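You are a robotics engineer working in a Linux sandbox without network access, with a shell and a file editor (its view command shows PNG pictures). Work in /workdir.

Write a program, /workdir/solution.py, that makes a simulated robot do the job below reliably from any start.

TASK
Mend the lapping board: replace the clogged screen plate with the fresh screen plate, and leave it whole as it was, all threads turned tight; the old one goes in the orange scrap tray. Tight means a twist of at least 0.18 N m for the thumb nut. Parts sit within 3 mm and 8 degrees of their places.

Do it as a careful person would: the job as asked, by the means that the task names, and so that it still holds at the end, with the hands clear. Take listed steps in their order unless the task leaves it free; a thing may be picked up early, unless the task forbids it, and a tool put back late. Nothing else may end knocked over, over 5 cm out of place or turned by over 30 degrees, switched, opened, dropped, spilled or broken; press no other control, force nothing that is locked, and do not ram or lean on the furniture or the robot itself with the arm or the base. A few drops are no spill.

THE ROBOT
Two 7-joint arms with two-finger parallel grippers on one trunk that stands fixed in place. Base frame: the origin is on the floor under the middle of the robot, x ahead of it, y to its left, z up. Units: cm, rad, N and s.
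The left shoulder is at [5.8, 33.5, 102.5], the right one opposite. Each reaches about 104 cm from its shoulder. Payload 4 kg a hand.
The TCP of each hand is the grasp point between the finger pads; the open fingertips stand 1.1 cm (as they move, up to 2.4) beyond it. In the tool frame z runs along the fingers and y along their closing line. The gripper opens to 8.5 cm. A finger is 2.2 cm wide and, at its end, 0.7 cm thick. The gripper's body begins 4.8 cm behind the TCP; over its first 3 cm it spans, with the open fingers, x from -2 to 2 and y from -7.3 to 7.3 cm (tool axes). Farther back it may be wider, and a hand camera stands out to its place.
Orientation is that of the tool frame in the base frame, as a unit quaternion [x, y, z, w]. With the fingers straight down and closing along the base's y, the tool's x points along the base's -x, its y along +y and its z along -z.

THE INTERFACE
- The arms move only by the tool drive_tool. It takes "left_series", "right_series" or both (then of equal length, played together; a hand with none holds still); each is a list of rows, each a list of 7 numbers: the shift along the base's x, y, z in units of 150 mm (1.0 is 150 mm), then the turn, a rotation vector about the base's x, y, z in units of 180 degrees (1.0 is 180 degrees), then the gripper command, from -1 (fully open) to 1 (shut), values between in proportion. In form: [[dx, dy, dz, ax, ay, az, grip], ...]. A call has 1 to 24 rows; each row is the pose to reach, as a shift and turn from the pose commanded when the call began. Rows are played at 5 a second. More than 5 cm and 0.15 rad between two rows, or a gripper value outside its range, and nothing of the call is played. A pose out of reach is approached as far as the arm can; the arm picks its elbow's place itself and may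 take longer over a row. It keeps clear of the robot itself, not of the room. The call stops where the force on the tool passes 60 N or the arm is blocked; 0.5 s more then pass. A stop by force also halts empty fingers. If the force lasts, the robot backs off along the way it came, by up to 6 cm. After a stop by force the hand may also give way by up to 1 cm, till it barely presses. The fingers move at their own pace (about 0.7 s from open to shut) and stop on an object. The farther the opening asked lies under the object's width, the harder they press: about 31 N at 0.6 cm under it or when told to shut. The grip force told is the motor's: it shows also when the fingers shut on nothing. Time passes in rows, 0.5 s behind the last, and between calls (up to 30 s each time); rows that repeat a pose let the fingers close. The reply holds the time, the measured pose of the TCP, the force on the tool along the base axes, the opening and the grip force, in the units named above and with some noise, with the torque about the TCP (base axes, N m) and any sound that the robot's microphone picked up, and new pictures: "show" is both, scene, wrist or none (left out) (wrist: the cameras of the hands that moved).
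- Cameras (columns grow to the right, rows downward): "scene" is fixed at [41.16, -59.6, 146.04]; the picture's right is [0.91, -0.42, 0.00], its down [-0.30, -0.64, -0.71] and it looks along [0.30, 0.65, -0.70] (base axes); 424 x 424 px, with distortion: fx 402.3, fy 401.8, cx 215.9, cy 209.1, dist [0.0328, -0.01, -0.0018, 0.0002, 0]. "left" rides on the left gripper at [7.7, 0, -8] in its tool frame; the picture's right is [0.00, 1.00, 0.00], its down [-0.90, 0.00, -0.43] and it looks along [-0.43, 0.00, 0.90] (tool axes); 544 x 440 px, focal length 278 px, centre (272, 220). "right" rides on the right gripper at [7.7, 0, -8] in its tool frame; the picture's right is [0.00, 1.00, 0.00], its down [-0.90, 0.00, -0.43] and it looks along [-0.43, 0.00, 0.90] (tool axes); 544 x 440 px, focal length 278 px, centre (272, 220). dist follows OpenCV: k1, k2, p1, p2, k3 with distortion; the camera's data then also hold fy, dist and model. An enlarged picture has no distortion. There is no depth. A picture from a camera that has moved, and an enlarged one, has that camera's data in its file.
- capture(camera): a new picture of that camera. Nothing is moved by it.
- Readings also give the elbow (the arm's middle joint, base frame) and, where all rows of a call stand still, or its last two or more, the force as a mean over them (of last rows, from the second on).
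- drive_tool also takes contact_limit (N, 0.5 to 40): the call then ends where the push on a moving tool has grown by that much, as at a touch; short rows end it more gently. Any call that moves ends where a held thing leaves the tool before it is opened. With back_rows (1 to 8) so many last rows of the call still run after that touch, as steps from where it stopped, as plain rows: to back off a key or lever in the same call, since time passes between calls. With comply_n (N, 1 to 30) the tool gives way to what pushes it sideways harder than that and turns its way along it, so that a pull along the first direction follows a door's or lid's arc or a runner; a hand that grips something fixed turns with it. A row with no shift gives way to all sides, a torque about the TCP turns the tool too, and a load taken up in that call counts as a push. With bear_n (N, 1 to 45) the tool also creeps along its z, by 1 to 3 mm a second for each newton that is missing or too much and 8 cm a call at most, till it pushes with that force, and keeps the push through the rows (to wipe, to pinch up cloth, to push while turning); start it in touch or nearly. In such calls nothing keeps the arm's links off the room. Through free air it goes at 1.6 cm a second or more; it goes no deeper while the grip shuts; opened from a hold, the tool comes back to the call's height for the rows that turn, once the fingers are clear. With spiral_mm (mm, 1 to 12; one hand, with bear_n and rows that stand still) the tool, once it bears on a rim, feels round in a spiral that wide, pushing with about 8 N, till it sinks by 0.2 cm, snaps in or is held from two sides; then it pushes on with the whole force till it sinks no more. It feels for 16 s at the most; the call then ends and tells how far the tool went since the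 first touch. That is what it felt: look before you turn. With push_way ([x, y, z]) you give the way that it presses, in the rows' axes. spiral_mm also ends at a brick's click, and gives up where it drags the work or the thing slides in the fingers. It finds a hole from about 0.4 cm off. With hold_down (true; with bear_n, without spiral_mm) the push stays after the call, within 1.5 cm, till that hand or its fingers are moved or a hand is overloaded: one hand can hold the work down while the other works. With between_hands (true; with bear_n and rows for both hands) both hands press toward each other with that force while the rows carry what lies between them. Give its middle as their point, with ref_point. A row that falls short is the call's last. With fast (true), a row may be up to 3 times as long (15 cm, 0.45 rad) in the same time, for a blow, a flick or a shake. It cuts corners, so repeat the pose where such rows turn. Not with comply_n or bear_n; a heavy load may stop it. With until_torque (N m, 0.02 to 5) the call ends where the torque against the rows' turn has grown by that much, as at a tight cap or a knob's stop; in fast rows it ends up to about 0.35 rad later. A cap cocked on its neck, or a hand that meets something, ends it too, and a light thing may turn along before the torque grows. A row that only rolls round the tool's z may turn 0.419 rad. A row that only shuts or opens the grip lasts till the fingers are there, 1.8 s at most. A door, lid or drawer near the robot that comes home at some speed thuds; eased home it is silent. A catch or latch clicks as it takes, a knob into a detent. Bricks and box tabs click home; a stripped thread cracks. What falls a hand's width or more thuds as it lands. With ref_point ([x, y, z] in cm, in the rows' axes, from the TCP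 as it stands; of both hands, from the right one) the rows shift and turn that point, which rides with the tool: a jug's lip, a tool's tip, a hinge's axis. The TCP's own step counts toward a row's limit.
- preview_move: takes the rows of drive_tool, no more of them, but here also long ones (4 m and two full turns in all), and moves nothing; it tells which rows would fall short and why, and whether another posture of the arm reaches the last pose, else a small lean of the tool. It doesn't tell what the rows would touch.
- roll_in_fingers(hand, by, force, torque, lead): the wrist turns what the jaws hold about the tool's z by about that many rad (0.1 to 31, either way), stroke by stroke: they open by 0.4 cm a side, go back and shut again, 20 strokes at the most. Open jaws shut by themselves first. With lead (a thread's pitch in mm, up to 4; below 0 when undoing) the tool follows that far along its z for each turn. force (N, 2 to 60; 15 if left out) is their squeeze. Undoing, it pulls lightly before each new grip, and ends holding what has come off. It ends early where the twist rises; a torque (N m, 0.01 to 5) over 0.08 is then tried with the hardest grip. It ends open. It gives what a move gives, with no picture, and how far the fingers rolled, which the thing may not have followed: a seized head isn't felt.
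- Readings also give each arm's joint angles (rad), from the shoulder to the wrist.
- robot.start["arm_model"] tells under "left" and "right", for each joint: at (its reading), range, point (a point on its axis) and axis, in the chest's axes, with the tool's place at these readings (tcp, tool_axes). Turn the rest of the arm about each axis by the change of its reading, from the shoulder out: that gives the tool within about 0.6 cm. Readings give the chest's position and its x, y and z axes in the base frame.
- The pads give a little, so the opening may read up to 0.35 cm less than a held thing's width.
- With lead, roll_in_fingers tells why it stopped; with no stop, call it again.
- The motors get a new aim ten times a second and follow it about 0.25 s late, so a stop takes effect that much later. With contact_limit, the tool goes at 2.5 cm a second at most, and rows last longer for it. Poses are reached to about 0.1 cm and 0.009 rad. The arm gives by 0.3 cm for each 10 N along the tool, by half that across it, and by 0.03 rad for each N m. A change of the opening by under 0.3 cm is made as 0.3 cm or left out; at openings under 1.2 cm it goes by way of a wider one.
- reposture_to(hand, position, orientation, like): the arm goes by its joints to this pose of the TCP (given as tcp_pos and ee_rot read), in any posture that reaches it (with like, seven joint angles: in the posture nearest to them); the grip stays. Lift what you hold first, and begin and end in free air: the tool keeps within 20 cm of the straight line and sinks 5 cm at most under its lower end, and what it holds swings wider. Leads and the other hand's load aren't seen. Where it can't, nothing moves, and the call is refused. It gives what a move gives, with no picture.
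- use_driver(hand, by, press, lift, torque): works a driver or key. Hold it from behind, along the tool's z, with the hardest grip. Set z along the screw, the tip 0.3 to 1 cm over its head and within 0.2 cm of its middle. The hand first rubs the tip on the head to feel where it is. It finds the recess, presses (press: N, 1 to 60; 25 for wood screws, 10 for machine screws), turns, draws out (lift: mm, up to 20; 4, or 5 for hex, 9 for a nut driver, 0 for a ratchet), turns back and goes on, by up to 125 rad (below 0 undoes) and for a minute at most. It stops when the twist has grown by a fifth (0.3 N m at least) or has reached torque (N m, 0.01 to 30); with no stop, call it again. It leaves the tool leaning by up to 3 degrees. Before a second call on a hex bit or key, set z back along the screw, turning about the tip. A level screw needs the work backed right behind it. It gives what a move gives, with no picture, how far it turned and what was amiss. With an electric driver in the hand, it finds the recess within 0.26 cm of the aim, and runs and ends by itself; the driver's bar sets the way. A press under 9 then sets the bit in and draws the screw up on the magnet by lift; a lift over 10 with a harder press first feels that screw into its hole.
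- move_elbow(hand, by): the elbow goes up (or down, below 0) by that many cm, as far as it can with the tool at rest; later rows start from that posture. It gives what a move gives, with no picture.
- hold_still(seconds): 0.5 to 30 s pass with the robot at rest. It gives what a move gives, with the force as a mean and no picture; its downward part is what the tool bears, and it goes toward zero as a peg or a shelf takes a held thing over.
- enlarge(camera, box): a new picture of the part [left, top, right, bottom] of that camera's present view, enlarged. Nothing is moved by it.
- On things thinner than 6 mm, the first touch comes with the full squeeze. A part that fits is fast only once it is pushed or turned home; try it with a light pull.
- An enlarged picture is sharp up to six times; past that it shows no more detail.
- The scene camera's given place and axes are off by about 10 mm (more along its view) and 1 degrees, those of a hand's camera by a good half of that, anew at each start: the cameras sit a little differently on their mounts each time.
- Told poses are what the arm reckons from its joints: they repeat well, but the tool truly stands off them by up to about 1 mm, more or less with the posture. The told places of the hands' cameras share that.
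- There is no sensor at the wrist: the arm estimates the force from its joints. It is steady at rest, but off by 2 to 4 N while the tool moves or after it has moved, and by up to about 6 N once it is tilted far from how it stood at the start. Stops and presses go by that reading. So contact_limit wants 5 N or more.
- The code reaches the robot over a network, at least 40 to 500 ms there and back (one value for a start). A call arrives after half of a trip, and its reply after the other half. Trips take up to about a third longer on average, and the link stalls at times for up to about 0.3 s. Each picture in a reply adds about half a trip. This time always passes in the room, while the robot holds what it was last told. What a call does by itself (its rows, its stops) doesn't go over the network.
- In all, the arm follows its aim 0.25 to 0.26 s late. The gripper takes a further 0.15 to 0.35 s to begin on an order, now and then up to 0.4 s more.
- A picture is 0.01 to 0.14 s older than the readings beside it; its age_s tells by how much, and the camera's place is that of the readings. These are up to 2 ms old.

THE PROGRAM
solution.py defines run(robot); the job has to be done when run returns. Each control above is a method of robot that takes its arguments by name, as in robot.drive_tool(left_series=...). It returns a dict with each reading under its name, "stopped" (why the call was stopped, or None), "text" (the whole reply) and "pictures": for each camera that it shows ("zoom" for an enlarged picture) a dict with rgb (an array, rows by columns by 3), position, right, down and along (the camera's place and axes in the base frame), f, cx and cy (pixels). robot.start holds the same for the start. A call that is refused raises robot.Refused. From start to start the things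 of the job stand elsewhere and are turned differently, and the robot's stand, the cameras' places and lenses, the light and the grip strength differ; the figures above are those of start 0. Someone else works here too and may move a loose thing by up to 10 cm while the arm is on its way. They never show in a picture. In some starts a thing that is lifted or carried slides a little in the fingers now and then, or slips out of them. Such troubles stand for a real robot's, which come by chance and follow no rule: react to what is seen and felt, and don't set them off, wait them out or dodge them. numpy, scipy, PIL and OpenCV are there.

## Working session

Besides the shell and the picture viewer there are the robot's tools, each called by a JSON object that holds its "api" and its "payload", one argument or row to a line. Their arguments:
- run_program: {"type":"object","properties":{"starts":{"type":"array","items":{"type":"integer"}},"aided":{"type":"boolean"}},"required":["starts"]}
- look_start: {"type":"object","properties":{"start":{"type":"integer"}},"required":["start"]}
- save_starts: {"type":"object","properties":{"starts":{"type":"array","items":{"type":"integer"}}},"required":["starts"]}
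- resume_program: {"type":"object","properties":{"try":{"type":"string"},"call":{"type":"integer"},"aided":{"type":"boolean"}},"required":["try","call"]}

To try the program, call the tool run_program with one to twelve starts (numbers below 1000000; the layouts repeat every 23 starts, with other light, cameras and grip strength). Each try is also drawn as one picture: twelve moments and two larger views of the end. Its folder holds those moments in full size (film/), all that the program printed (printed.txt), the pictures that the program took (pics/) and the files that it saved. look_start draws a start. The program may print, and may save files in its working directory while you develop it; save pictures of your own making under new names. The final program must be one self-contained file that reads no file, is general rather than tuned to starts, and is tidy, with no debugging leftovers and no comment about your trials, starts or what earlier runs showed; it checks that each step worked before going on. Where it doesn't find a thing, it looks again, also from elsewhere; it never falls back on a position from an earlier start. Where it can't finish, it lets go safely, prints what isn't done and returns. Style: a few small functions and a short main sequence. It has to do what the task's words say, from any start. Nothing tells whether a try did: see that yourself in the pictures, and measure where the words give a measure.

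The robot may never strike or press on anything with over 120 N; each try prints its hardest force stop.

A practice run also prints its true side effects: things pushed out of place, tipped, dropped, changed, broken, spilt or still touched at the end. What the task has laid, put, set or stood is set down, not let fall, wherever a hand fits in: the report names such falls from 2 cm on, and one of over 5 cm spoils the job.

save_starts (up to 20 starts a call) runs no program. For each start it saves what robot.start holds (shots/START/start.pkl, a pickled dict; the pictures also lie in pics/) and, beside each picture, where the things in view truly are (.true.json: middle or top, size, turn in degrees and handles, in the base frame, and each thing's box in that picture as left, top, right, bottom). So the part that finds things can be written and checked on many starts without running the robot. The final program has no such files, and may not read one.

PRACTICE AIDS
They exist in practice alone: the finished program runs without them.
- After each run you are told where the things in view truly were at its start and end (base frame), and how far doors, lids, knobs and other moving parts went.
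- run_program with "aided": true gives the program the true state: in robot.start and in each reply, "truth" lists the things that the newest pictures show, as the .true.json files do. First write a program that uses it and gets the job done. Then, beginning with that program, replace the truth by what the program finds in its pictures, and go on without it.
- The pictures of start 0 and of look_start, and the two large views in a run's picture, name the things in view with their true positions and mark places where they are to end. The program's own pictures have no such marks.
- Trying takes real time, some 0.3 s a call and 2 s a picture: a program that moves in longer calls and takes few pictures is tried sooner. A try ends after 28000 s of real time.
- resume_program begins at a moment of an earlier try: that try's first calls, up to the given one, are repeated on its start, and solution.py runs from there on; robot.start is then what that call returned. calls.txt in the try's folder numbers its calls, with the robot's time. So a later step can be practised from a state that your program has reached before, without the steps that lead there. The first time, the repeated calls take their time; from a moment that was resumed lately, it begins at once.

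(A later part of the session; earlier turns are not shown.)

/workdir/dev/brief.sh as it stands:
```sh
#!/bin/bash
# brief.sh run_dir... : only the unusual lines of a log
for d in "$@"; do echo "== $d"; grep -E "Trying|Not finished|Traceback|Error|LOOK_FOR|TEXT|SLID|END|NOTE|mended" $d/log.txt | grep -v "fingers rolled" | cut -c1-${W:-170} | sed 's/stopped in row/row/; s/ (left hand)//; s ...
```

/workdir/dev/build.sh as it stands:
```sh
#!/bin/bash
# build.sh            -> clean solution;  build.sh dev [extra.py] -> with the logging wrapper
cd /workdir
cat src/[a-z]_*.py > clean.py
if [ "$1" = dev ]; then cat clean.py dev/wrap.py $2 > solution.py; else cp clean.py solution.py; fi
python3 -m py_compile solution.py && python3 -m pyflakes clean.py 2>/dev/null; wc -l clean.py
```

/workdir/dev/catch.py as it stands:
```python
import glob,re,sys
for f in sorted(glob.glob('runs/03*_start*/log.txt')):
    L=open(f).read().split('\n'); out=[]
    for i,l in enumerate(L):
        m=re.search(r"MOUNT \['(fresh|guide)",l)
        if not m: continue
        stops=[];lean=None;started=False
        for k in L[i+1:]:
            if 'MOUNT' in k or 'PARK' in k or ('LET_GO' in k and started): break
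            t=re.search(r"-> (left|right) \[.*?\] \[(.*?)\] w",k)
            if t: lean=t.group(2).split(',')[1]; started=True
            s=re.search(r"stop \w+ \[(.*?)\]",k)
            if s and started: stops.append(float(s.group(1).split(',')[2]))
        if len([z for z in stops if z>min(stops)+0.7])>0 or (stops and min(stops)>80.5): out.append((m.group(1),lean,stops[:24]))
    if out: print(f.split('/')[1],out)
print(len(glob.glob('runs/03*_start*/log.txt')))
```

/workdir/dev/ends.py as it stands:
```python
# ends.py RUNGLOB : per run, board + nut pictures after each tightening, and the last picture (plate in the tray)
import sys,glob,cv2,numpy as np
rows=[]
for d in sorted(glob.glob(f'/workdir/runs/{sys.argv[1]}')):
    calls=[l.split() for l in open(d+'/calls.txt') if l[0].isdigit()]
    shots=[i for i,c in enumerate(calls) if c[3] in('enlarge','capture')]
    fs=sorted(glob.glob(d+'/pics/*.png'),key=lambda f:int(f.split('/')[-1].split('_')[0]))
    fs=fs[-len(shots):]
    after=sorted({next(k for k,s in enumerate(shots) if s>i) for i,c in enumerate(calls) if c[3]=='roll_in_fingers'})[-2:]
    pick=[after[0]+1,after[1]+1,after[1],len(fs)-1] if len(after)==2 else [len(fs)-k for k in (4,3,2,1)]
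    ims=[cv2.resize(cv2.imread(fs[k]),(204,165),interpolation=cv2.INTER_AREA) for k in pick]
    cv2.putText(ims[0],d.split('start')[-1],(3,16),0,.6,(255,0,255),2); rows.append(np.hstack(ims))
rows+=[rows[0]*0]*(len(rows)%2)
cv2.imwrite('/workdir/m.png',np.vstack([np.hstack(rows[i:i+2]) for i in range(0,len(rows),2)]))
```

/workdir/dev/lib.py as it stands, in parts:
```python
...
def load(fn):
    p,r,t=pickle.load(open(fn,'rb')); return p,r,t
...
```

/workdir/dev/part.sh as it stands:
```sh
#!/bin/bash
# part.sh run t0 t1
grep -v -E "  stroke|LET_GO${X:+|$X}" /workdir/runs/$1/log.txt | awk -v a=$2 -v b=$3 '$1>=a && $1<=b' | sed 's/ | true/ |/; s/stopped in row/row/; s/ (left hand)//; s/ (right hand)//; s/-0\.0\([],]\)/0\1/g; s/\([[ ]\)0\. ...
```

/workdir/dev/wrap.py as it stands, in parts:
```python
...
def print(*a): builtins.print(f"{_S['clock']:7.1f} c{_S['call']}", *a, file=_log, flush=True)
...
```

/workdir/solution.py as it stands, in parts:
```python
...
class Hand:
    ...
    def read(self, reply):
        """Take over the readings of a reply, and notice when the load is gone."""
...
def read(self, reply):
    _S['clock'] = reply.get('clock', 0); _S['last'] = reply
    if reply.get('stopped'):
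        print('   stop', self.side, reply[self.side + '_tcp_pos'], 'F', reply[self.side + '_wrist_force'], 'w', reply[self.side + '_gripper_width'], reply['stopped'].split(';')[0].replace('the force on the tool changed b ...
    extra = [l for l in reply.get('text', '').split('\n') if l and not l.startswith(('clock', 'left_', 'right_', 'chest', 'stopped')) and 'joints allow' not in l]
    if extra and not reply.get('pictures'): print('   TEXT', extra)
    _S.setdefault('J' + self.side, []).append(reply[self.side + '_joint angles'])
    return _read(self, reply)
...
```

{"api": "run_program", "payload": {
  "starts": [196,197,198,199,200,201,202,203,204,205,206]
}}

```text
start 196: the program ran to its end; ended at 1325 s after 564 calls; force stops 0; side effects: none; picture: runs/033_start196/film.png
truly, at the start (base frame, cm): lapping board middle [71.5, 11.3, 77.5], turned -107.0 degrees; fresh screen plate middle [77.6, 37.7, 75.6], turned -17.0 degrees; guide fence middle [71.5, 11.3, 78.0], turned -107.0 degrees; screen clamp middle [74.5, 20.9, 77.6], turned -107.0 degrees; nylon collar middle [74.5, 20.9, 79.4], turned -107.0 degrees; screen clamp middle [68.6, 1.8, 77.6], turned -107.0 degrees; nylon collar middle [68.6, 1.8, 79.4], turned -107.0 degrees; thumb nut middle [74.5, 20.9, 80.5], turned -107.0 degrees; thumb nut middle [68.6, 1.8, 80.5], turned -107.0 degrees; clogged screen plate middle [71.5, 11.3, 76.6], turned -107.0 degrees; orange scrap tray top [69.5, -20.0, 74.4], turned -90.0 degrees; scrap tray middle [69.5, -20.0, 75.4], turned -90.0 degrees; wax band pattern middle [64.9, -38.7, 76.3], turned -90.0 degrees; wax signet pattern middle [69.5, -38.7, 76.4], turned -90.0 degrees; wax band pattern middle [64.9, -42.9, 76.3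], turned -90.0 degrees; wax signet pattern middle [69.5, -42.9, 76.4], turned -90.0 degrees
truly, at the end (base frame, cm): lapping board middle [71.5, 11.3, 77.5], turned -107.0 degrees; fresh screen plate middle [71.5, 11.3, 76.6], turned -107.0 degrees; guide fence middle [71.5, 11.4, 78.0], turned -107.0 degrees; screen clamp middle [74.5, 20.9, 77.6], turned -107.0 degrees; nylon collar middle [74.5, 20.8, 79.4], turned -107.0 degrees; screen clamp middle [68.5, 1.7, 77.6], turned -107.0 degrees; nylon collar middle [68.6, 1.7, 79.4], turned -107.0 degrees; thumb nut middle [74.5, 20.9, 80.5], turned -15.0 degrees; thumb nut middle [68.6, 1.8, 80.5], turned 36.0 degrees; clogged screen plate middle [69.1, -20.0, 74.8], turned -180.0 degrees; orange scrap tray top [69.5, -20.0, 74.4], turned -90.0 degrees; wax signet pattern middle [69.5, -38.7, 76.4], turned -90.0 degrees; pattern block middle [69.5, -45.0, 74.8], turned -90.0 degrees; wax bezel pattern middle [74.1, -38.7, 76.6], turned -90.0 degrees; scrap tray middle [69.5, -20.0, 75.4], turned -90.0 degrees

start 197: the program ran to its end; ended at 1215 s after 523 calls; force stops 0; side effects: none; picture: runs/033_start197/film.png
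truly, at the start (base frame, cm): lapping board middle [68.8, 30.5, 77.5], turned -80.0 degrees; fresh screen plate middle [70.4, 49.4, 75.6], turned 9.0 degrees; guide fence middle [68.8, 30.5, 78.0], turned -80.0 degrees; screen clamp middle [67.1, 40.4, 77.6], turned -80.0 degrees; nylon collar middle [67.1, 40.4, 79.4], turned -80.0 degrees; screen clamp middle [70.6, 20.7, 77.6], turned -80.0 degrees; nylon collar middle [70.6, 20.7, 79.4], turned -80.0 degrees; thumb nut middle [67.1, 40.4, 80.5], turned -80.0 degrees; thumb nut middle [70.6, 20.7, 80.5], turned -80.0 degrees; clogged screen plate middle [68.8, 30.5, 76.6], turned -80.0 degrees; orange scrap tray top [69.5, -10.0, 74.4], turned -90.0 degrees; plate rest middle [70.4, 49.4, 74.6], turned -81.0 degrees
truly, at the end (base frame, cm): lapping board middle [68.8, 30.5, 77.5], turned -80.0 degrees; fresh screen plate middle [68.9, 30.4, 76.6], turned -80.0 degrees; guide fence middle [68.7, 30.4, 78.0], turned -80.0 degrees; screen clamp middle [67.0, 40.4, 77.6], turned -80.0 degrees; nylon collar middle [67.1, 40.3, 79.4], turned -90.0 degrees; screen clamp middle [70.6, 20.6, 77.6], turned -81.0 degrees; nylon collar middle [70.6, 20.6, 79.4], turned -87.0 degrees; thumb nut middle [67.0, 40.3, 80.5], turned 13.0 degrees; thumb nut middle [70.6, 20.7, 80.5], turned 11.0 degrees; clogged screen plate middle [69.6, -10.1, 74.8], turned 0.0 degrees; orange scrap tray top [69.6, -10.1, 74.4], turned -90.0 degrees; pattern block middle [69.5, -35.0, 74.8], turned -90.0 degrees; wax signet pattern middle [69.5, -28.7, 76.4], turned -90.0 degrees; plate rest middle [70.5, 49.4, 74.6], turned -81.0 degrees; wax bezel pattern middle [74.1, -28.7, 76.6], turned -90.0 degrees

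start 198: the program ran to its end; ended at 1323 s after 531 calls; force stops 0; side effects: none; picture: runs/033_start198/film.png
truly, at the start (base frame, cm): lapping board middle [69.9, 1.9, 77.5], turned -85.0 degrees; fresh screen plate middle [65.4, 28.6, 75.6], turned 5.0 degrees; guide fence middle [69.9, 1.9, 78.0], turned -85.0 degrees; screen clamp middle [68.9, 11.9, 77.6], turned -85.0 degrees; nylon collar middle [68.9, 11.9, 79.4], turned -85.0 degrees; screen clamp middle [70.8, -8.1, 77.6], turned -85.0 degrees; nylon collar middle [70.8, -8.1, 79.4], turned -85.0 degrees; thumb nut middle [68.9, 11.9, 80.5], turned -85.0 degrees; thumb nut middle [70.8, -8.1, 80.5], turned -85.0 degrees; clogged screen plate middle [69.9, 1.9, 76.6], turned -85.0 degrees; orange scrap tray top [69.5, -20.0, 74.4], turned -90.0 degrees; wax band pattern middle [64.9, -38.7, 76.3], turned -90.0 degrees; plate rest middle [65.4, 28.6, 74.6], turned -85.0 degrees; wax band pattern middle [64.9, -42.9, 76.3], turned -90.0 degrees; wax signet pattern middle [69.5, -38.7, 76.4], turned -90.0 degrees; scrap tray middle [69.5, -20.0, 75.4], turned -90.0 degrees
truly, at the end (base frame, cm): lapping board middle [69.8, 1.9, 77.5], turned -85.0 degrees; fresh screen plate middle [69.9, 1.9, 76.6], turned -85.0 degrees; guide fence middle [69.9, 1.9, 78.0], turned -85.0 degrees; screen clamp middle [68.9, 11.9, 77.6], turned -85.0 degrees; nylon collar middle [69.0, 11.8, 79.4], turned -84.0 degrees; screen clamp middle [70.8, -8.1, 77.6], turned -85.0 degrees; nylon collar middle [70.8, -8.1, 79.4], turned -93.0 degrees; thumb nut middle [68.9, 11.8, 80.5], turned 77.0 degrees; thumb nut middle [70.8, -8.1, 80.5], turned -20.0 degrees; clogged screen plate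 middle [69.4, -20.1, 74.8], turned -180.0 degrees; orange scrap tray top [69.5, -20.0, 74.4], turned -90.0 degrees; wax band pattern middle [64.9, -42.9, 76.3], turned -90.0 degrees; wax band pattern middle [64.9, -38.7, 76.3], turned -90.0 degrees; wax band pattern middle [64.9, -47.1, 76.3], turned -90.0 degrees; wax band pattern middle [64.9, -51.3, 76.3], turned -90.0 degrees; wax signet pattern middle [69.5, -42.9, 76.4], turned -90.0 degrees

start 199: the program ran to its end; ended at 1337 s after 520 calls; force stops 0; side effects: none; picture: runs/033_start199/film.png
truly, at the start (base frame, cm): lapping board middle [66.9, 9.7, 77.5], turned -108.0 degrees; fresh screen plate middle [73.4, 36.0, 75.6], turned -18.0 degrees; guide fence middle [66.9, 9.7, 78.0], turned -108.0 degrees; screen clamp middle [70.0, 19.2, 77.6], turned -108.0 degrees; nylon collar middle [70.0, 19.2, 79.4], turned -108.0 degrees; screen clamp middle [63.7, 0.2, 77.6], turned -108.0 degrees; nylon collar middle [63.7, 0.2, 79.4], turned -108.0 degrees; thumb nut middle [70.0, 19.2, 80.5], turned -108.0 degrees; thumb nut middle [63.7, 0.2, 80.5], turned -108.0 degrees; clogged screen plate middle [66.9, 9.7, 76.6], turned -108.0 degrees; orange scrap tray top [74.5, -15.0, 74.4], turned -90.0 degrees; plate rest middle [73.4, 36.0, 74.6], turned -108.0 degrees; wax band pattern middle [69.9, -33.7, 76.3], turned -90.0 degrees; scrap tray middle [74.5, -15.0, 75.4], turned -90.0 degrees
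truly, at the end (base frame, cm): lapping board middle [66.9, 9.7, 77.5], turned -108.0 degrees; fresh screen plate middle [66.9, 9.8, 76.6], turned -108.0 degrees; guide fence middle [66.8, 9.7, 78.0], turned -108.0 degrees; screen clamp middle [70.0, 19.3, 77.6], turned -108.0 degrees; nylon collar middle [70.0, 19.3, 79.4], turned -108.0 degrees; screen clamp middle [63.8, 0.2, 77.6], turned -109.0 degrees; nylon collar middle [63.7, 0.2, 79.4], turned -108.0 degrees; thumb nut middle [70.0, 19.2, 80.5], turned 33.0 degrees; thumb nut middle [63.7, 0.2, 80.5], turned 65.0 degrees; clogged screen plate middle [74.9, -15.0, 74.8], turned 180.0 degrees; orange scrap tray top [74.5, -15.0, 74.4], turned -90.0 degrees; wax band pattern middle [69.9, -33.7, 76.3], turned -90.0 degrees; wax signet pattern middle [74.5, -37.9, 76.4], turned -90.0 degrees; wax signet pattern middle [74.5, -46.3, 76.4], turned -90.0 degrees; wax signet pattern middle [74.5, -33.7, 76.4], turned -90.0 degrees; plate rest middle [73.5, 36.1, 74.6], turned -107.0 degrees

start 200: the program ran to its end; ended at 1457 s after 597 calls; force stops 0; side effects: none; picture: runs/033_start200/film.png
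truly, at the start (base frame, cm): lapping board middle [72.7, 6.8, 77.5], turned -97.0 degrees; fresh screen plate middle [74.3, 33.9, 75.6], turned -7.0 degrees; guide fence middle [72.7, 6.8, 78.0], turned -97.0 degrees; screen clamp middle [74.0, 16.8, 77.6], turned -97.0 degrees; nylon collar middle [74.0, 16.8, 79.4], turned -97.0 degrees; screen clamp middle [71.4, -3.1, 77.6], turned -97.0 degrees; nylon collar middle [71.4, -3.1, 79.4], turned -97.0 degrees; thumb nut middle [74.0, 16.8, 80.5], turned -97.0 degrees; thumb nut middle [71.4, -3.1, 80.5], turned -97.0 degrees; clogged screen plate middle [72.7, 6.8, 76.6], turned -97.0 degrees; orange scrap tray top [69.5, -20.0, 74.4], turned -90.0 degrees; scrap tray middle [69.5, -20.0, 75.4], turned -90.0 degrees; wax band pattern middle [64.9, -38.7, 76.3], turned -90.0 degrees; plate rest middle [74.3, 33.9, 74.6], turned -97.0 degrees
truly, at the end (base frame, cm): lapping board middle [71.6, 6.7, 77.5], turned -103.0 degrees; fresh screen plate middle [71.6, 6.7, 76.6], turned -103.0 degrees; guide fence middle [71.6, 6.7, 78.0], turned -103.0 degrees; screen clamp middle [73.8, 16.5, 77.6], turned -103.0 degrees; nylon collar middle [73.8, 16.5, 79.4], turned -102.0 degrees; screen clamp middle [69.4, -3.1, 77.6], turned -103.0 degrees; nylon collar middle [69.3, -3.0, 79.4], turned -102.0 degrees; thumb nut middle [73.8, 16.5, 80.5], turned -10.0 degrees; thumb nut middle [69.4, -3.0, 80.5], turned 33.0 degrees; clogged screen plate middle [69.5, -20.1, 74.8], turned 180.0 degrees; orange scrap tray top [69.6, -20.0, 74.4], turned -90.0 degrees; wax band pattern middle [64.9, -42.9, 76.3], turned -90.0 degrees; wax band pattern middle [64.9, -38.7, 76.3], turned -90.0 degrees; wax signet pattern middle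 [69.5, -42.9, 76.4], turned -90.0 degrees; wax signet pattern middle [69.5, -38.7, 76.4], turned -90.0 degrees; wax signet pattern middle [69.5, -47.1, 76.4], turned -90.0 degrees

start 201: the program ran to its end; ended at 1185 s after 521 calls; force stops 0; side effects: none; picture: runs/033_start201/film.png
truly, at the start (base frame, cm): lapping board middle [70.9, 9.2, 77.5], turned -97.0 degrees; fresh screen plate middle [68.4, 28.1, 75.6], turned -9.0 degrees; guide fence middle [70.9, 9.2, 78.0], turned -97.0 degrees; screen clamp middle [72.1, 19.1, 77.6], turned -97.0 degrees; nylon collar middle [72.1, 19.1, 79.4], turned -97.0 degrees; screen clamp middle [69.6, -0.7, 77.6], turned -97.0 degrees; nylon collar middle [69.6, -0.7, 79.4], turned -97.0 degrees; thumb nut middle [72.1, 19.1, 80.5], turned -97.0 degrees; thumb nut middle [69.6, -0.7, 80.5], turned -97.0 degrees; clogged screen plate middle [70.9, 9.2, 76.6], turned -97.0 degrees; orange scrap tray top [69.5, -15.0, 74.4], turned -90.0 degrees; wax band pattern middle [64.9, -33.7, 76.3], turned -90.0 degrees; scrap tray middle [69.5, -15.0, 75.4], turned -90.0 degrees; wax signet pattern middle [69.5, -33.7, 76.4], turned -90.0 degrees; wax band pattern middle [64.9, -37.9, 76.3], turned -90.0 degrees; wax band pattern middle [64.9, -42.1, 76.3], turned -90.0 degrees
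truly, at the end (base frame, cm): lapping board middle [70.0, 9.1, 77.5], turned -101.0 degrees; fresh screen plate middle [70.0, 9.1, 76.6], turned 79.0 degrees; guide fence middle [70.0, 9.1, 78.0], turned -101.0 degrees; screen clamp middle [72.0, 18.9, 77.6], turned -101.0 degrees; nylon collar middle [72.0, 18.9, 79.4], turned -97.0 degrees; screen clamp middle [68.1, -0.8, 77.6], turned -101.0 degrees; nylon collar middle [68.1, -0.7, 79.4], turned -69.0 degrees; thumb nut middle [72.0, 18.9, 80.5], turned 49.0 degrees; thumb nut middle [68.1, -0.8, 80.5], turned 41.0 degrees; clogged screen plate middle [69.6, -15.1, 74.8], turned 0.0 degrees; orange scrap tray top [69.6, -15.3, 74.4], turned -90.0 degrees; wax signet pattern middle [69.5, -33.7, 76.4], turned -90.0 degrees; pattern block middle [69.5, -40.0, 74.8], turned -90.0 degrees; plate rest middle [68.5, 28.2, 74.6], turned -99.0 degrees; wax bezel pattern middle [74.1, -33.7, 76.6], turned -90.0 degrees

start 202: the program ran to its end; ended at 1215 s after 523 calls; force stops 0; side effects: none; picture: runs/033_start202/film.png
truly, at the start (base frame, cm): lapping board middle [69.2, 2.2, 77.5], turned -105.0 degrees; fresh screen plate middle [74.2, 28.8, 75.6], turned -15.0 degrees; guide fence middle [69.2, 2.2, 78.0], turned -105.0 degrees; screen clamp middle [71.8, 11.9, 77.6], turned -105.0 degrees; nylon collar middle [71.8, 11.9, 79.4], turned -105.0 degrees; screen clamp middle [66.6, -7.5, 77.6], turned -105.0 degrees; nylon collar middle [66.6, -7.5, 79.4], turned -105.0 degrees; thumb nut middle [71.8, 11.9, 80.5], turned -105.0 degrees; thumb nut middle [66.6, -7.5, 80.5], turned -105.0 degrees; clogged screen plate middle [69.2, 2.2, 76.6], turned -105.0 degrees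; orange scrap tray top [69.5, -20.0, 74.4], turned -90.0 degrees; scrap tray middle [69.5, -20.0, 75.4], turned -90.0 degrees; wax band pattern middle [64.9, -38.7, 76.3], turned -90.0 degrees; wax band pattern middle [64.9, -42.9, 76.3], turned -90.0 degrees; wax signet pattern middle [69.5, -42.9, 76.4], turned -90.0 degrees; wax bezel pattern middle [74.1, -38.7, 76.6], turned -90.0 degrees
truly, at the end (base frame, cm): lapping board middle [69.2, 2.2, 77.5], turned -105.0 degrees; fresh screen plate middle [69.2, 2.2, 76.6], turned -105.0 degrees; guide fence middle [69.2, 2.2, 78.0], turned -105.0 degrees; screen clamp middle [71.8, 11.9, 77.6], turned -104.0 degrees; nylon collar middle [71.7, 11.9, 79.4], turned -144.0 degrees; screen clamp middle [66.6, -7.5, 77.6], turned -105.0 degrees; nylon collar middle [66.6, -7.4, 79.4], turned -98.0 degrees; thumb nut middle [71.8, 11.9, 80.5], turned -11.0 degrees; thumb nut middle [66.6, -7.5, 80.5], turned 54.0 degrees; clogged screen plate middle [69.5, -20.1, 74.8], turned -180.0 degrees; orange scrap tray top [69.5, -20.0, 74.4], turned -90.0 degrees; pattern block middle [69.5, -45.0, 74.8], turned -90.0 degrees; wax bezel pattern middle [74.1, -38.7, 76.6], turned -90.0 degrees; scrap tray middle [69.5, -20.0, 75.4], turned -90.0 degrees; plate rest middle [74.2, 28.9, 74.6], turned -105.0 degrees

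start 203: the program ran to its end; ended at 1208 s after 546 calls; force stops 0; side effects: none; picture: runs/033_start203/film.png
truly, at the start (base frame, cm): lapping board middle [62.7, 5.7, 77.5], turned -109.0 degrees; fresh screen plate middle [69.3, 31.9, 75.6], turned -19.0 degrees; guide fence middle [62.7, 5.7, 78.0], turned -109.0 degrees; screen clamp middle [65.8, 15.1, 77.6], turned -109.0 degrees; nylon collar middle [65.8, 15.1, 79.4], turned -109.0 degrees; screen clamp middle [59.5, -3.8, 77.6], turned -109.0 degrees; nylon collar middle [59.5, -3.8, 79.4], turned -109.0 degrees; thumb nut middle [65.8, 15.1, 80.5], turned -109.0 degrees; thumb nut middle [59.5, -3.8, 80.5], turned -109.0 degrees; clogged screen plate middle [62.7, 5.7, 76.6], turned -109.0 degrees; orange scrap tray top [69.5, -20.0, 74.4], turned -90.0 degrees; plate rest middle [69.3, 31.9, 74.6], turned -109.0 degrees; scrap tray middle [69.5, -20.0, 75.4], turned -90.0 degrees; wax band pattern middle [64.9, -38.7, 76.3], turned -90.0 degrees; wax band pattern middle [64.9, -42.9, 76.3], turned -90.0 degrees; wax signet pattern middle [69.5, -38.7, 76.4], turned -90.0 degrees
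truly, at the end (base frame, cm): lapping board middle [62.6, 5.7, 77.5], turned -109.0 degrees; fresh screen plate middle [62.7, 5.7, 76.6], turned -109.0 degrees; guide fence middle [62.6, 5.7, 78.0], turned -109.0 degrees; screen clamp middle [65.9, 15.2, 77.6], turned -109.0 degrees; nylon collar middle [65.9, 15.1, 79.4], turned -109.0 degrees; screen clamp middle [59.4, -3.9, 77.6], turned -108.0 degrees; nylon collar middle [59.5, -3.8, 79.4], turned -108.0 degrees; thumb nut middle [65.8, 15.1, 80.5], turned 33.0 degrees; thumb nut middle [59.5, -3.8, 80.5], turned 20.0 degrees; clogged screen plate middle [69.5, -20.0, 74.8], turned 0.0 degrees; orange scrap tray top [69.5, -20.0, 74.4], turned -90.0 degrees; wax band pattern middle [64.9, -42.9, 76.3], turned -90.0 degrees; pattern block middle [69.5, -45.0, 74.8], turned -90.0 degrees; plate rest middle [69.4, 31.9, 74.6], turned -108.0 degrees; wax bezel pattern middle [74.1, -42.9, 76.6], turned -90.0 degrees; wax bezel pattern middle [74.1, -38.7, 76.6], turned -90.0 degrees

start 204: the program ran to its end; ended at 1236 s after 544 calls; force stops 0; side effects: none; picture: runs/033_start204/film.png
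truly, at the start (base frame, cm): lapping board middle [67.8, -8.6, 77.5], turned -92.0 degrees; fresh screen plate middle [66.7, 18.4, 75.6], turned -2.0 degrees; guide fence middle [67.8, -8.6, 78.0], turned -92.0 degrees; screen clamp middle [68.1, 1.4, 77.6], turned -92.0 degrees; nylon collar middle [68.1, 1.4, 79.4], turned -92.0 degrees; screen clamp middle [67.4, -18.6, 77.6], turned -92.0 degrees; nylon collar middle [67.4, -18.6, 79.4], turned -92.0 degrees; thumb nut middle [68.1, 1.4, 80.5], turned -92.0 degrees; thumb nut middle [67.4, -18.6, 80.5], turned -92.0 degrees; clogged screen plate middle [67.8, -8.6, 76.6], turned -92.0 degrees; orange scrap tray top [69.5, -30.0, 74.4], turned -90.0 degrees; wax band pattern middle [64.9, -48.7, 76.3], turned -90.0 degrees; plate rest middle [66.7, 18.4, 74.6], turned -92.0 degrees; scrap tray middle [69.5, -30.0, 75.4], turned -90.0 degrees; wax band pattern middle [64.9, -52.9, 76.3], turned -90.0 degrees; wax signet pattern middle [69.5, -48.7, 76.4], turned -90.0 degrees
truly, at the end (base frame, cm): lapping board middle [67.8, -8.7, 77.5], turned -92.0 degrees; fresh screen plate middle [67.8, -8.6, 76.6], turned 88.0 degrees; guide fence middle [67.9, -8.7, 78.0], turned -92.0 degrees; screen clamp middle [68.2, 1.4, 77.6], turned -92.0 degrees; nylon collar middle [68.1, 1.3, 79.4], turned -120.0 degrees; screen clamp middle [67.5, -18.7, 77.6], turned -93.0 degrees; nylon collar middle [67.5, -18.7, 79.4], turned -100.0 degrees; thumb nut middle [68.1, 1.3, 80.5], turned 16.0 degrees; thumb nut middle [67.5, -18.7, 80.5], turned 27.0 degrees; clogged screen plate middle [69.3, -30.3, 74.8], turned -178.0 degrees; orange scrap tray top [69.5, -30.9, 74.4], turned -87.0 degrees; wax band pattern middle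 [64.9, -48.7, 76.3], turned -90.0 degrees; wax band pattern middle [64.9, -52.9, 76.3], turned -90.0 degrees; wax band pattern middle [64.9, -57.1, 76.3], turned -90.0 degrees; wax signet pattern middle [69.5, -48.7, 76.4], turned -90.0 degrees; wax signet pattern middle [69.5, -52.9, 76.4], turned -90.0 degrees

start 205: the program ran to its end; ended at 1283 s after 579 calls; force stops 0; side effects: none; picture: runs/033_start205/film.png
truly, at the start (base frame, cm): lapping board middle [69.0, 9.7, 77.5], turned -85.0 degrees; fresh screen plate middle [64.5, 36.4, 75.6], turned 5.0 degrees; guide fence middle [69.0, 9.7, 78.0], turned -85.0 degrees; screen clamp middle [68.1, 19.7, 77.6], turned -85.0 degrees; nylon collar middle [68.1, 19.7, 79.4], turned -85.0 degrees; screen clamp middle [70.0, -0.3, 77.6], turned -85.0 degrees; nylon collar middle [70.0, -0.3, 79.4], turned -85.0 degrees; thumb nut middle [68.1, 19.7, 80.5], turned -85.0 degrees; thumb nut middle [70.0, -0.3, 80.5], turned -85.0 degrees; clogged screen plate middle [69.0, 9.7, 76.6], turned -85.0 degrees; orange scrap tray top [69.5, -20.0, 74.4], turned -90.0 degrees; plate rest middle [64.5, 36.4, 74.6], turned -85.0 degrees; scrap tray middle [69.5, -20.0, 75.4], turned -90.0 degrees
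truly, at the end (base frame, cm): lapping board middle [68.0, 9.3, 77.5], turned -90.0 degrees; fresh screen plate middle [68.1, 9.3, 76.6], turned -90.0 degrees; guide fence middle [68.0, 9.3, 78.0], turned -90.0 degrees; screen clamp middle [67.9, 19.4, 77.6], turned -90.0 degrees; nylon collar middle [68.0, 19.4, 79.4], turned -82.0 degrees; screen clamp middle [68.1, -0.7, 77.6], turned -89.0 degrees; nylon collar middle [68.1, -0.6, 79.4], turned -97.0 degrees; thumb nut middle [67.9, 19.3, 80.5], turned 17.0 degrees; thumb nut middle [68.1, -0.7, 80.5], turned 9.0 degrees; clogged screen plate middle [69.4, -20.0, 74.8], turned -180.0 degrees; orange scrap tray top [69.5, -20.0, 74.4], turned -90.0 degrees; wax band pattern middle [64.9, -42.9, 76.3], turned -90.0 degrees; wax band pattern middle [64.9, -38.7, 76.3], turned -90.0 degrees; wax band pattern middle [64.9, -47.1, 76.3], turned -90.0 degrees; plate rest middle [64.5, 36.4, 74.6], turned -84.0 degrees; wax signet pattern middle [69.5, -42.9, 76.4], turned -90.0 degrees

start 206: the program ran to its end; ended at 1141 s after 521 calls; force stops 0; side effects: none; picture: runs/033_start206/film.png
truly, at the start (base frame, cm): lapping board middle [66.8, 9.1, 77.5], turned -107.0 degrees; fresh screen plate middle [68.8, 28.6, 75.6], turned -18.0 degrees; guide fence middle [66.8, 9.1, 78.0], turned -107.0 degrees; screen clamp middle [69.8, 18.6, 77.6], turned -107.0 degrees; nylon collar middle [69.8, 18.6, 79.4], turned -107.0 degrees; screen clamp middle [63.8, -0.5, 77.6], turned -107.0 degrees; nylon collar middle [63.8, -0.5, 79.4], turned -107.0 degrees; thumb nut middle [69.8, 18.6, 80.5], turned -107.0 degrees; thumb nut middle [63.8, -0.5, 80.5], turned -107.0 degrees; clogged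 screen plate middle [66.8, 9.1, 76.6], turned -107.0 degrees; orange scrap tray top [69.5, -20.0, 74.4], turned -90.0 degrees; scrap tray middle [69.5, -20.0, 75.4], turned -90.0 degrees; wax band pattern middle [64.9, -38.7, 76.3], turned -90.0 degrees; plate rest middle [68.8, 28.6, 74.6], turned -108.0 degrees; wax signet pattern middle [69.5, -38.7, 76.4], turned -90.0 degrees; wax band pattern middle [64.9, -42.9, 76.3], turned -90.0 degrees
truly, at the end (base frame, cm): lapping board middle [66.8, 9.1, 77.5], turned -107.0 degrees; fresh screen plate middle [66.9, 9.1, 76.6], turned -107.0 degrees; guide fence middle [66.9, 9.1, 78.0], turned -107.0 degrees; screen clamp middle [69.8, 18.7, 77.6], turned -107.0 degrees; nylon collar middle [69.8, 18.6, 79.4], turned -108.0 degrees; screen clamp middle [63.8, -0.5, 77.6], turned -107.0 degrees; nylon collar middle [63.8, -0.4, 79.4], turned -106.0 degrees; thumb nut middle [69.8, 18.6, 80.5], turned 39.0 degrees; thumb nut middle [63.9, -0.5, 80.5], turned 19.0 degrees; clogged screen plate middle [69.4, -19.8, 74.8], turned 180.0 degrees; orange scrap tray top [69.6, -20.0, 74.4], turned -90.0 degrees; wax band pattern middle [64.9, -42.9, 76.3], turned -90.0 degrees; wax band pattern middle [64.9, -38.7, 76.3], turned -90.0 degrees; wax band pattern middle [64.9, -47.1, 76.3], turned -90.0 degrees; wax band pattern middle [64.9, -51.3, 76.3], turned -90.0 degrees; wax signet pattern middle [69.5, -42.9, 76.4], turned -90.0 degrees
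```

```bash
cd /workdir
W=130 dev/brief.sh runs/033_start* | grep -v -E "END|SLID|LOOK_FOR"; python3 dev/catch.py | grep 033; python3 dev/ends.py '033_*'
```

```text
== runs/033_start196
  810.4 c379 Trying again: the thumb nut has left the fingers.
 1319.3 c562 The board is mended.
== runs/033_start197
  606.2 c258 Trying again: the fingers have not got the screen clamp.
  610.6 c262 Trying again: the screen clamp was not where it was expected.
 1208.7 c521 The board is mended.
== runs/033_start198
 1316.7 c529 The board is mended.
== runs/033_start199
  644.3 c244 Trying again: the fresh screen plate has left the fingers.
 1329.8 c518 The board is mended.
== runs/033_start200
  749.0 c303 Trying again: the fingers have not got the screen clamp.
  754.0 c307 Trying again: the screen clamp was not where it was expected.
 1450.6 c595 The board is mended.
== runs/033_start201
 1179.7 c519 The board is mended.
== runs/033_start202
 1209.0 c521 The board is mended.
== runs/033_start203
  609.0 c271 Trying again: the fingers have not got the screen clamp.
  614.2 c275 Trying again: the screen clamp was not where it was expected.
 1202.5 c544 The board is mended.
== runs/033_start204
  186.4 c57 Trying again: the fingers have not got the thumb nut.
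  192.6 c62 Trying again: the thumb nut was not where it was expected.
 1231.0 c542 The board is mended.
== runs/033_start205
  788.8 c379 Trying again: the fingers have not got the nylon collar.
  794.3 c383 Trying again: the nylon collar was not where it was expected.
 1278.2 c577 The board is mended.
== runs/033_start206
 1136.0 c519 The board is mended.
033_start204 [('fresh', ' 34.2', [82.37, 82.07, 81.63, 81.07, 82.5, 82.42, 78.03, 78.04])]
```

View /workdir/m.png

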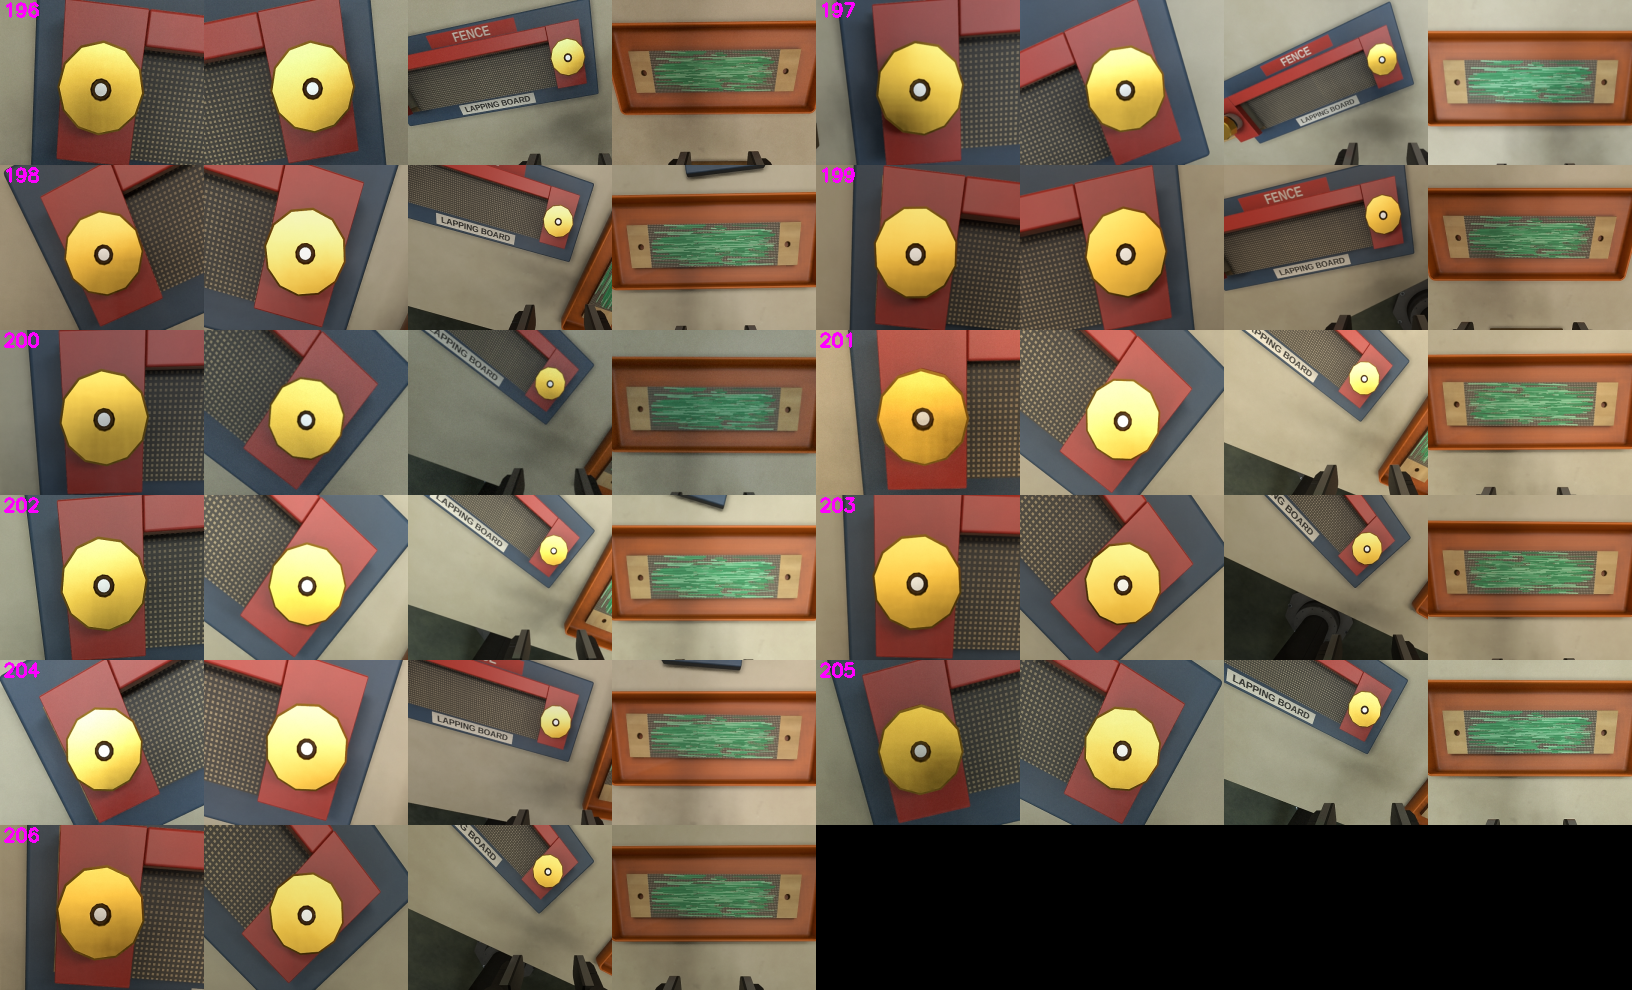

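```bash
cd /workdir && W=150 dev/part.sh 033_start204 150 235 | grep -v -E " search|deep" | head -30; echo; grep -E "TRAY|stop" runs/033_start204/log.txt | awk '$1<760' | cut -c1-140 | sed 's/, /,/g' | head -40
```

```text
  186.4 c57    stop right [66.72,-18.59,82.25] F [-0.8,0.5,-2.2] w 2.24 row 4: the held thing left the tool
  186.4 c57 Trying again: the fingers have not got the thumb nut.
  187.6 c58   -> [66.72,-18.59,82.26] [98.9,-0.2,0.8]
  187.6 c58 PARK ['thumb nut']
  187.6 c58 UNSCREW ['thumb nut']
  187.6 c58 DRAW_NEAR []
  192.6 c61   fit13 BOARD 0.83 [67.9,-8.49,75.2] [-91.9,0,0] d=[-0.15,0.06,0] [0,0,0.5] 
  192.6 c62   fit14 NUT 0.28 [67.78,-18.91,81.84] [-1.9,0,0] d=[0.21,-0.42,0.54] [0,0,0] 
  192.6 c62 Trying again: the thumb nut was not where it was expected.
  192.6 c62 LOOK_FOR ['thumb nut']
  197.4 c66   fit15 NUT 0.84 [66.66,-23.29,75.6] [24.9,0,0] d=[-0.13,-0.17,-0.4] [0,0,0] 
  199.2 c68 PARK ['thumb nut']
  199.2 c68   plan thumb nut right [-0.16,-0.59,1.21] [-105.0,28.6,0] 0.2s
  215.3 c70   fit68 NUT 0.69 [66.58,-23.36,75.66] [24.9,0,0] d=[-0.13,-0.03,0] [0,0,0] 
  227.4 c76 TAKE ['thumb nut','[0,0,-1.41] [103.2,7.1,-27.8]']
  227.4 c77   fit69 NUT 0.73 [66.54,-23.31,75.45] [24.9,0.4,-0.2] d=[0.05,0.05,-0.21] [0,0.5,0] 
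  227.4 c77   -> right [66.63,-24.04,76.9] [-80.1,28.5,0.1] w 2.88 gf 30.9 stretch 63.5
  232.5 c78   spot thumb nut [78.0,-17.0,75.5] [-60.0,0,0]

   18.9 c10   search5 TRAY z=76.8 [(0.72,[68.9,-29.3]),(0.19,[57.1,-28.9]),(0.18,[80.6,-29.3])] 0.8s
   18.9 c10   search6 TRAY z=76.8 [] 0.8s
   18.9 c10   search7 TRAY z=76.8 [(0.51,[68.1,-28.6]),(0.15,[56.4,-28.2]),(0.13,[62.8,-38.9]),(0.13,[66.7,-13.2]),(0.12,[79.9,
   18.9 c10   search8 TRAY z=76.8 [] 0.7s
  186.4 c57    stop right [66.72,-18.59,82.25] F [-0.8,0.5,-2.2] w 2.24 stopped in row 4 (right hand): the held thing left the tool
  246.6 c85    stop right [77.39,-17.15,76.99] F [-0.6,-1.9,1.0] w 2.88 stopped in row 23 (right hand): contact
  247.8 c86    stop right [77.31,-17.16,76.96] F [-0.4,0.0,1.2] w 2.88 stopped in row 3 (right hand): contact
  272.2 c102    stop right [67.52,-41.0,76.53] F [-0.8,0.9,-0.2] w 1.95 stopped in row 23 (right hand): contact
  422.2 c143    stop left [60.47,8.96,76.41] F [-0.2,0.9,-0.2] w 2.85 stopped in row 23 (left hand): contact
  449.6 c162    stop left [66.61,10.0,76.48] F [0.2,-0.6,-0.8] w 1.98 stopped in row 23 (left hand): contact
  488.9 c186    stop right [57.2,-11.02,76.85] F [0.6,0.6,0.7] w 1.22 stopped in row 24 (right hand): contact
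  518.4 c203    stop right [57.99,-42.96,76.5] F [0.3,0.4,0.7] w 2.82 stopped in row 23 (right hand): contact
  546.1 c219    stop right [53.56,9.44,76.68] F [0.1,0.5,-0.3] w 2.82 stopped in row 24 (right hand): contact
  572.4 c236   fit105 TRAY 0.48 [69.33,-30.35,76.8] [1.0,0.0,0.0] d=[0.48,-1.07,0.0] [0.0,0.0,1.0] 
  586.8 c243    stop right [70.42,-30.36,76.38] F [-0.6,0.6,-1.2] w 5.6 stopped in row 24 (right hand): contact
  593.4 c247   fit107 TRAY 0.82 [69.43,-31.04,76.8] [2.3,0.0,0.0] d=[0.08,-0.69,0.0] [0.0,0.0,1.2] 
  629.4 c268    stop right [67.65,-8.56,82.37] F [0.9,0.3,-0.8] w 5.6 stopped in row 9 (right hand): contact
  630.5 c269    stop right [67.65,-8.59,82.07] F [1.4,0.4,-0.2] w 5.6 stopped in row 3 (right hand): contact
  631.8 c270    stop right [67.67,-8.55,81.63] F [0.5,-0.1,0.0] w 5.6 stopped in row 3 (right hand): contact
  633.1 c271    stop right [67.68,-8.51,81.07] F [-0.7,-1.3,0.6] w 5.6 stopped in row 3 (right hand): contact
  641.9 c277    stop right [67.8,-9.02,82.5] F [-0.4,-0.4,3.1] w 5.6 stopped in row 8 (right hand): contact
  643.1 c278    stop right [67.83,-9.0,82.42] F [-1.3,0.4,2.4] w 5.6 stopped in row 3 (right hand): contact
  653.5 c284    stop right [67.76,-8.65,78.03] F [0.5,-1.0,4.1] w 5.6 stopped in row 20 (right hand): contact
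  654.6 c285    stop right [67.77,-8.65,78.04] F [0.8,-0.8,1.7] w 5.6 stopped in row 3 (right hand): contact
  692.5 c311    stop right [67.65,1.38,79.63] F [-1.5,-1.7,0.8] w 2.82 stopped in row 16 (right hand): contact
  731.5 c338    stop right [67.65,-18.67,79.41] F [-0.8,-0.4,1.3] w 2.82 stopped in row 16 (right hand): contact
```

```bash
cd /workdir && ls runs/032_start188/film; python3 - <<'E'
import json,glob
f=sorted(glob.glob('/workdir/shots/*/pics/*scene*.true.json')+glob.glob('/workdir/shots/*/*scene*.true.json'))
print(len(f)); d=json.load(open(f[0])); t=d['things'] if isinstance(d,dict) else d
print([k for k in d] if isinstance(d,dict) else '')
for x in t:
    if 'plate' in x['name'] or 'goal' in str(x) or 'board' in x['name']: print(json.dumps(x)[:420])
E
python3 -c "
import cv2
im=cv2.imread('/workdir/runs/032_start188/film.png'); cv2.imwrite('/workdir/m.png',cv2.resize(im[600:1000,100:540],None,fx=2,fy=2,interpolation=cv2.INTER_CUBIC))"
```

```text
00_0s.png
01_51s.png
02_94s.png
03_146s.png
04_225s.png
05_319s.png
06_446s.png
07_617s.png
08_858s.png
09_1012s.png
10_1184s.png
11_1359s.png
40
['time_s', 'things']
{"name": "lapping board", "centre": [65.9, 7.5, 77.5], "size": [26.2, 10.0, 7.0], "yaw": -106.0, "tilt": 0, "foot_top_z": [74.0, 81.0], "box": [168, 176, 218, 256]}
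{"name": "fresh screen plate", "centre": [71.6, 25.5, 75.6], "size": [23.2, 5.6, 0.8], "yaw": -18.0, "tilt": 0, "foot_top_z": [75.2, 76.0], "box": [143, 154, 228, 173]}
{"name": "clogged screen plate", "centre": [65.9, 7.5, 76.6], "size": [23.2, 5.6, 0.8], "yaw": -106.0, "tilt": 0, "foot_top_z": [76.2, 77.0], "box": [176, 181, 208, 245]}
{"name": "plate rest", "centre": [71.6, 25.5, 74.6], "size": [7.0, 15.2, 1.2], "yaw": -108.0, "tilt": 0, "foot_top_z": [74.0, 75.2], "box": [159, 169, 213, 177]}
```

View /workdir/m.png

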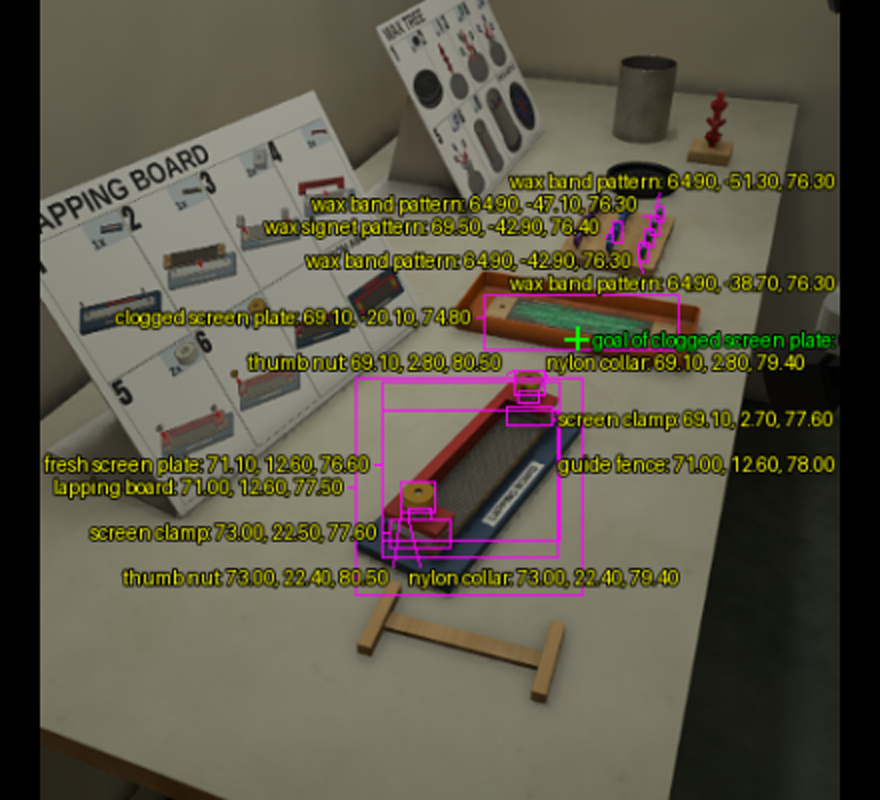

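```bash
cd /workdir && dev/build.sh && awk 'length>120' solution.py; grep -n -i -E "open\(|pickle|truth|debug|trial|start [0-9]|todo|print\(" solution.py; python3 - <<'E'
import ast,re
src=open('/workdir/solution.py').read(); t=ast.parse(src)
names=set()
for n in ast.walk(t):
    if isinstance(n,(ast.FunctionDef,ast.ClassDef)): names.add(n.name)
    if isinstance(n,ast.Name) and isinstance(n.ctx,ast.Store): names.add(n.id)
    if isinstance(n,ast.Attribute) and isinstance(n.ctx,ast.Store): names.add(n.attr)
    if isinstance(n,ast.alias): names.add((n.asname or n.name).split('.')[0])
print('once only:',[n for n in names if len(re.findall(r'\b'+n+r'\b',src))<2])
print('longest:',sorted(((n.end_lineno-n.lineno+1,n.name) for n in ast.walk(t) if isinstance(n,ast.FunctionDef)),reverse=True)[:6])
E
grep -n "#" solution.py | grep -v -- "-----" | cut -c1-150; diff -r src src_031 && echo same
```

```text
1352 clean.py
839:                print(f"Trying again: {mishap}.")
1347:        print("The board is mended.")
1350:        print(f"Not finished: {trouble}. Not on the board: {missing or 'nothing'}.")
once only: []
longest: [(28, 'free_spot'), (27, 'turn_over'), (26, 'search'), (24, 'plan'), (24, 'mount'), (24, 'calibrate')]
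116:    depth: float            # of the fingertips under the top face
117:    deepest: float          # the same for the lower corner of a leaning finger
119:    shift: float = 0.0      # toward the camera, so that it sees the nearer hole of a long part
125:    turns: int              # in how many positions per turn it looks the same
127:    tints: list = ()        # a colour with the points of the top face that have it; shiny parts have none
129:    telltales: list = ()    # stretches of the outline that its look-alikes lack
130:    proper: np.ndarray = None   # of a part that has tumbled: the frame that it has when it lies the right way up
148:    seat: np.ndarray = None     # its place on the board
152:    doubted: bool = False       # it has been missed in its place once
153:    balked: tuple = ()          # poses of the hand at which a grasp has failed
156:        self.kind = self.shape  # its shape when it lies the right way up
171:# A colour: the logarithms of red over green, blue over green and green, less those of the table; then a tolerance.
748:FENCE_TIPS = pose((0, 1.6, -1.9), roll=0.245) @ pose((0, -1.6, 1.9))       # off its studs, it tips onto its pads
749:MEETING, STAND_OFF = (64, 0, 100), pose(12 * UP)        # where the hands pass a part, and whence they come
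794:    at = max(options, key=lambda at: (at + at @ taker)[:3, 2] @ (-1, 0, 0.5))       # wrists high and near
1167:        self.set_down(hand, spot, 1.1 if thing.shape.long else 0.5)     # a long part sags, so one end touches early
1218:        # The rail of the fence just fits between the clamps, so they are set as far apart as their holes allow.
same
```

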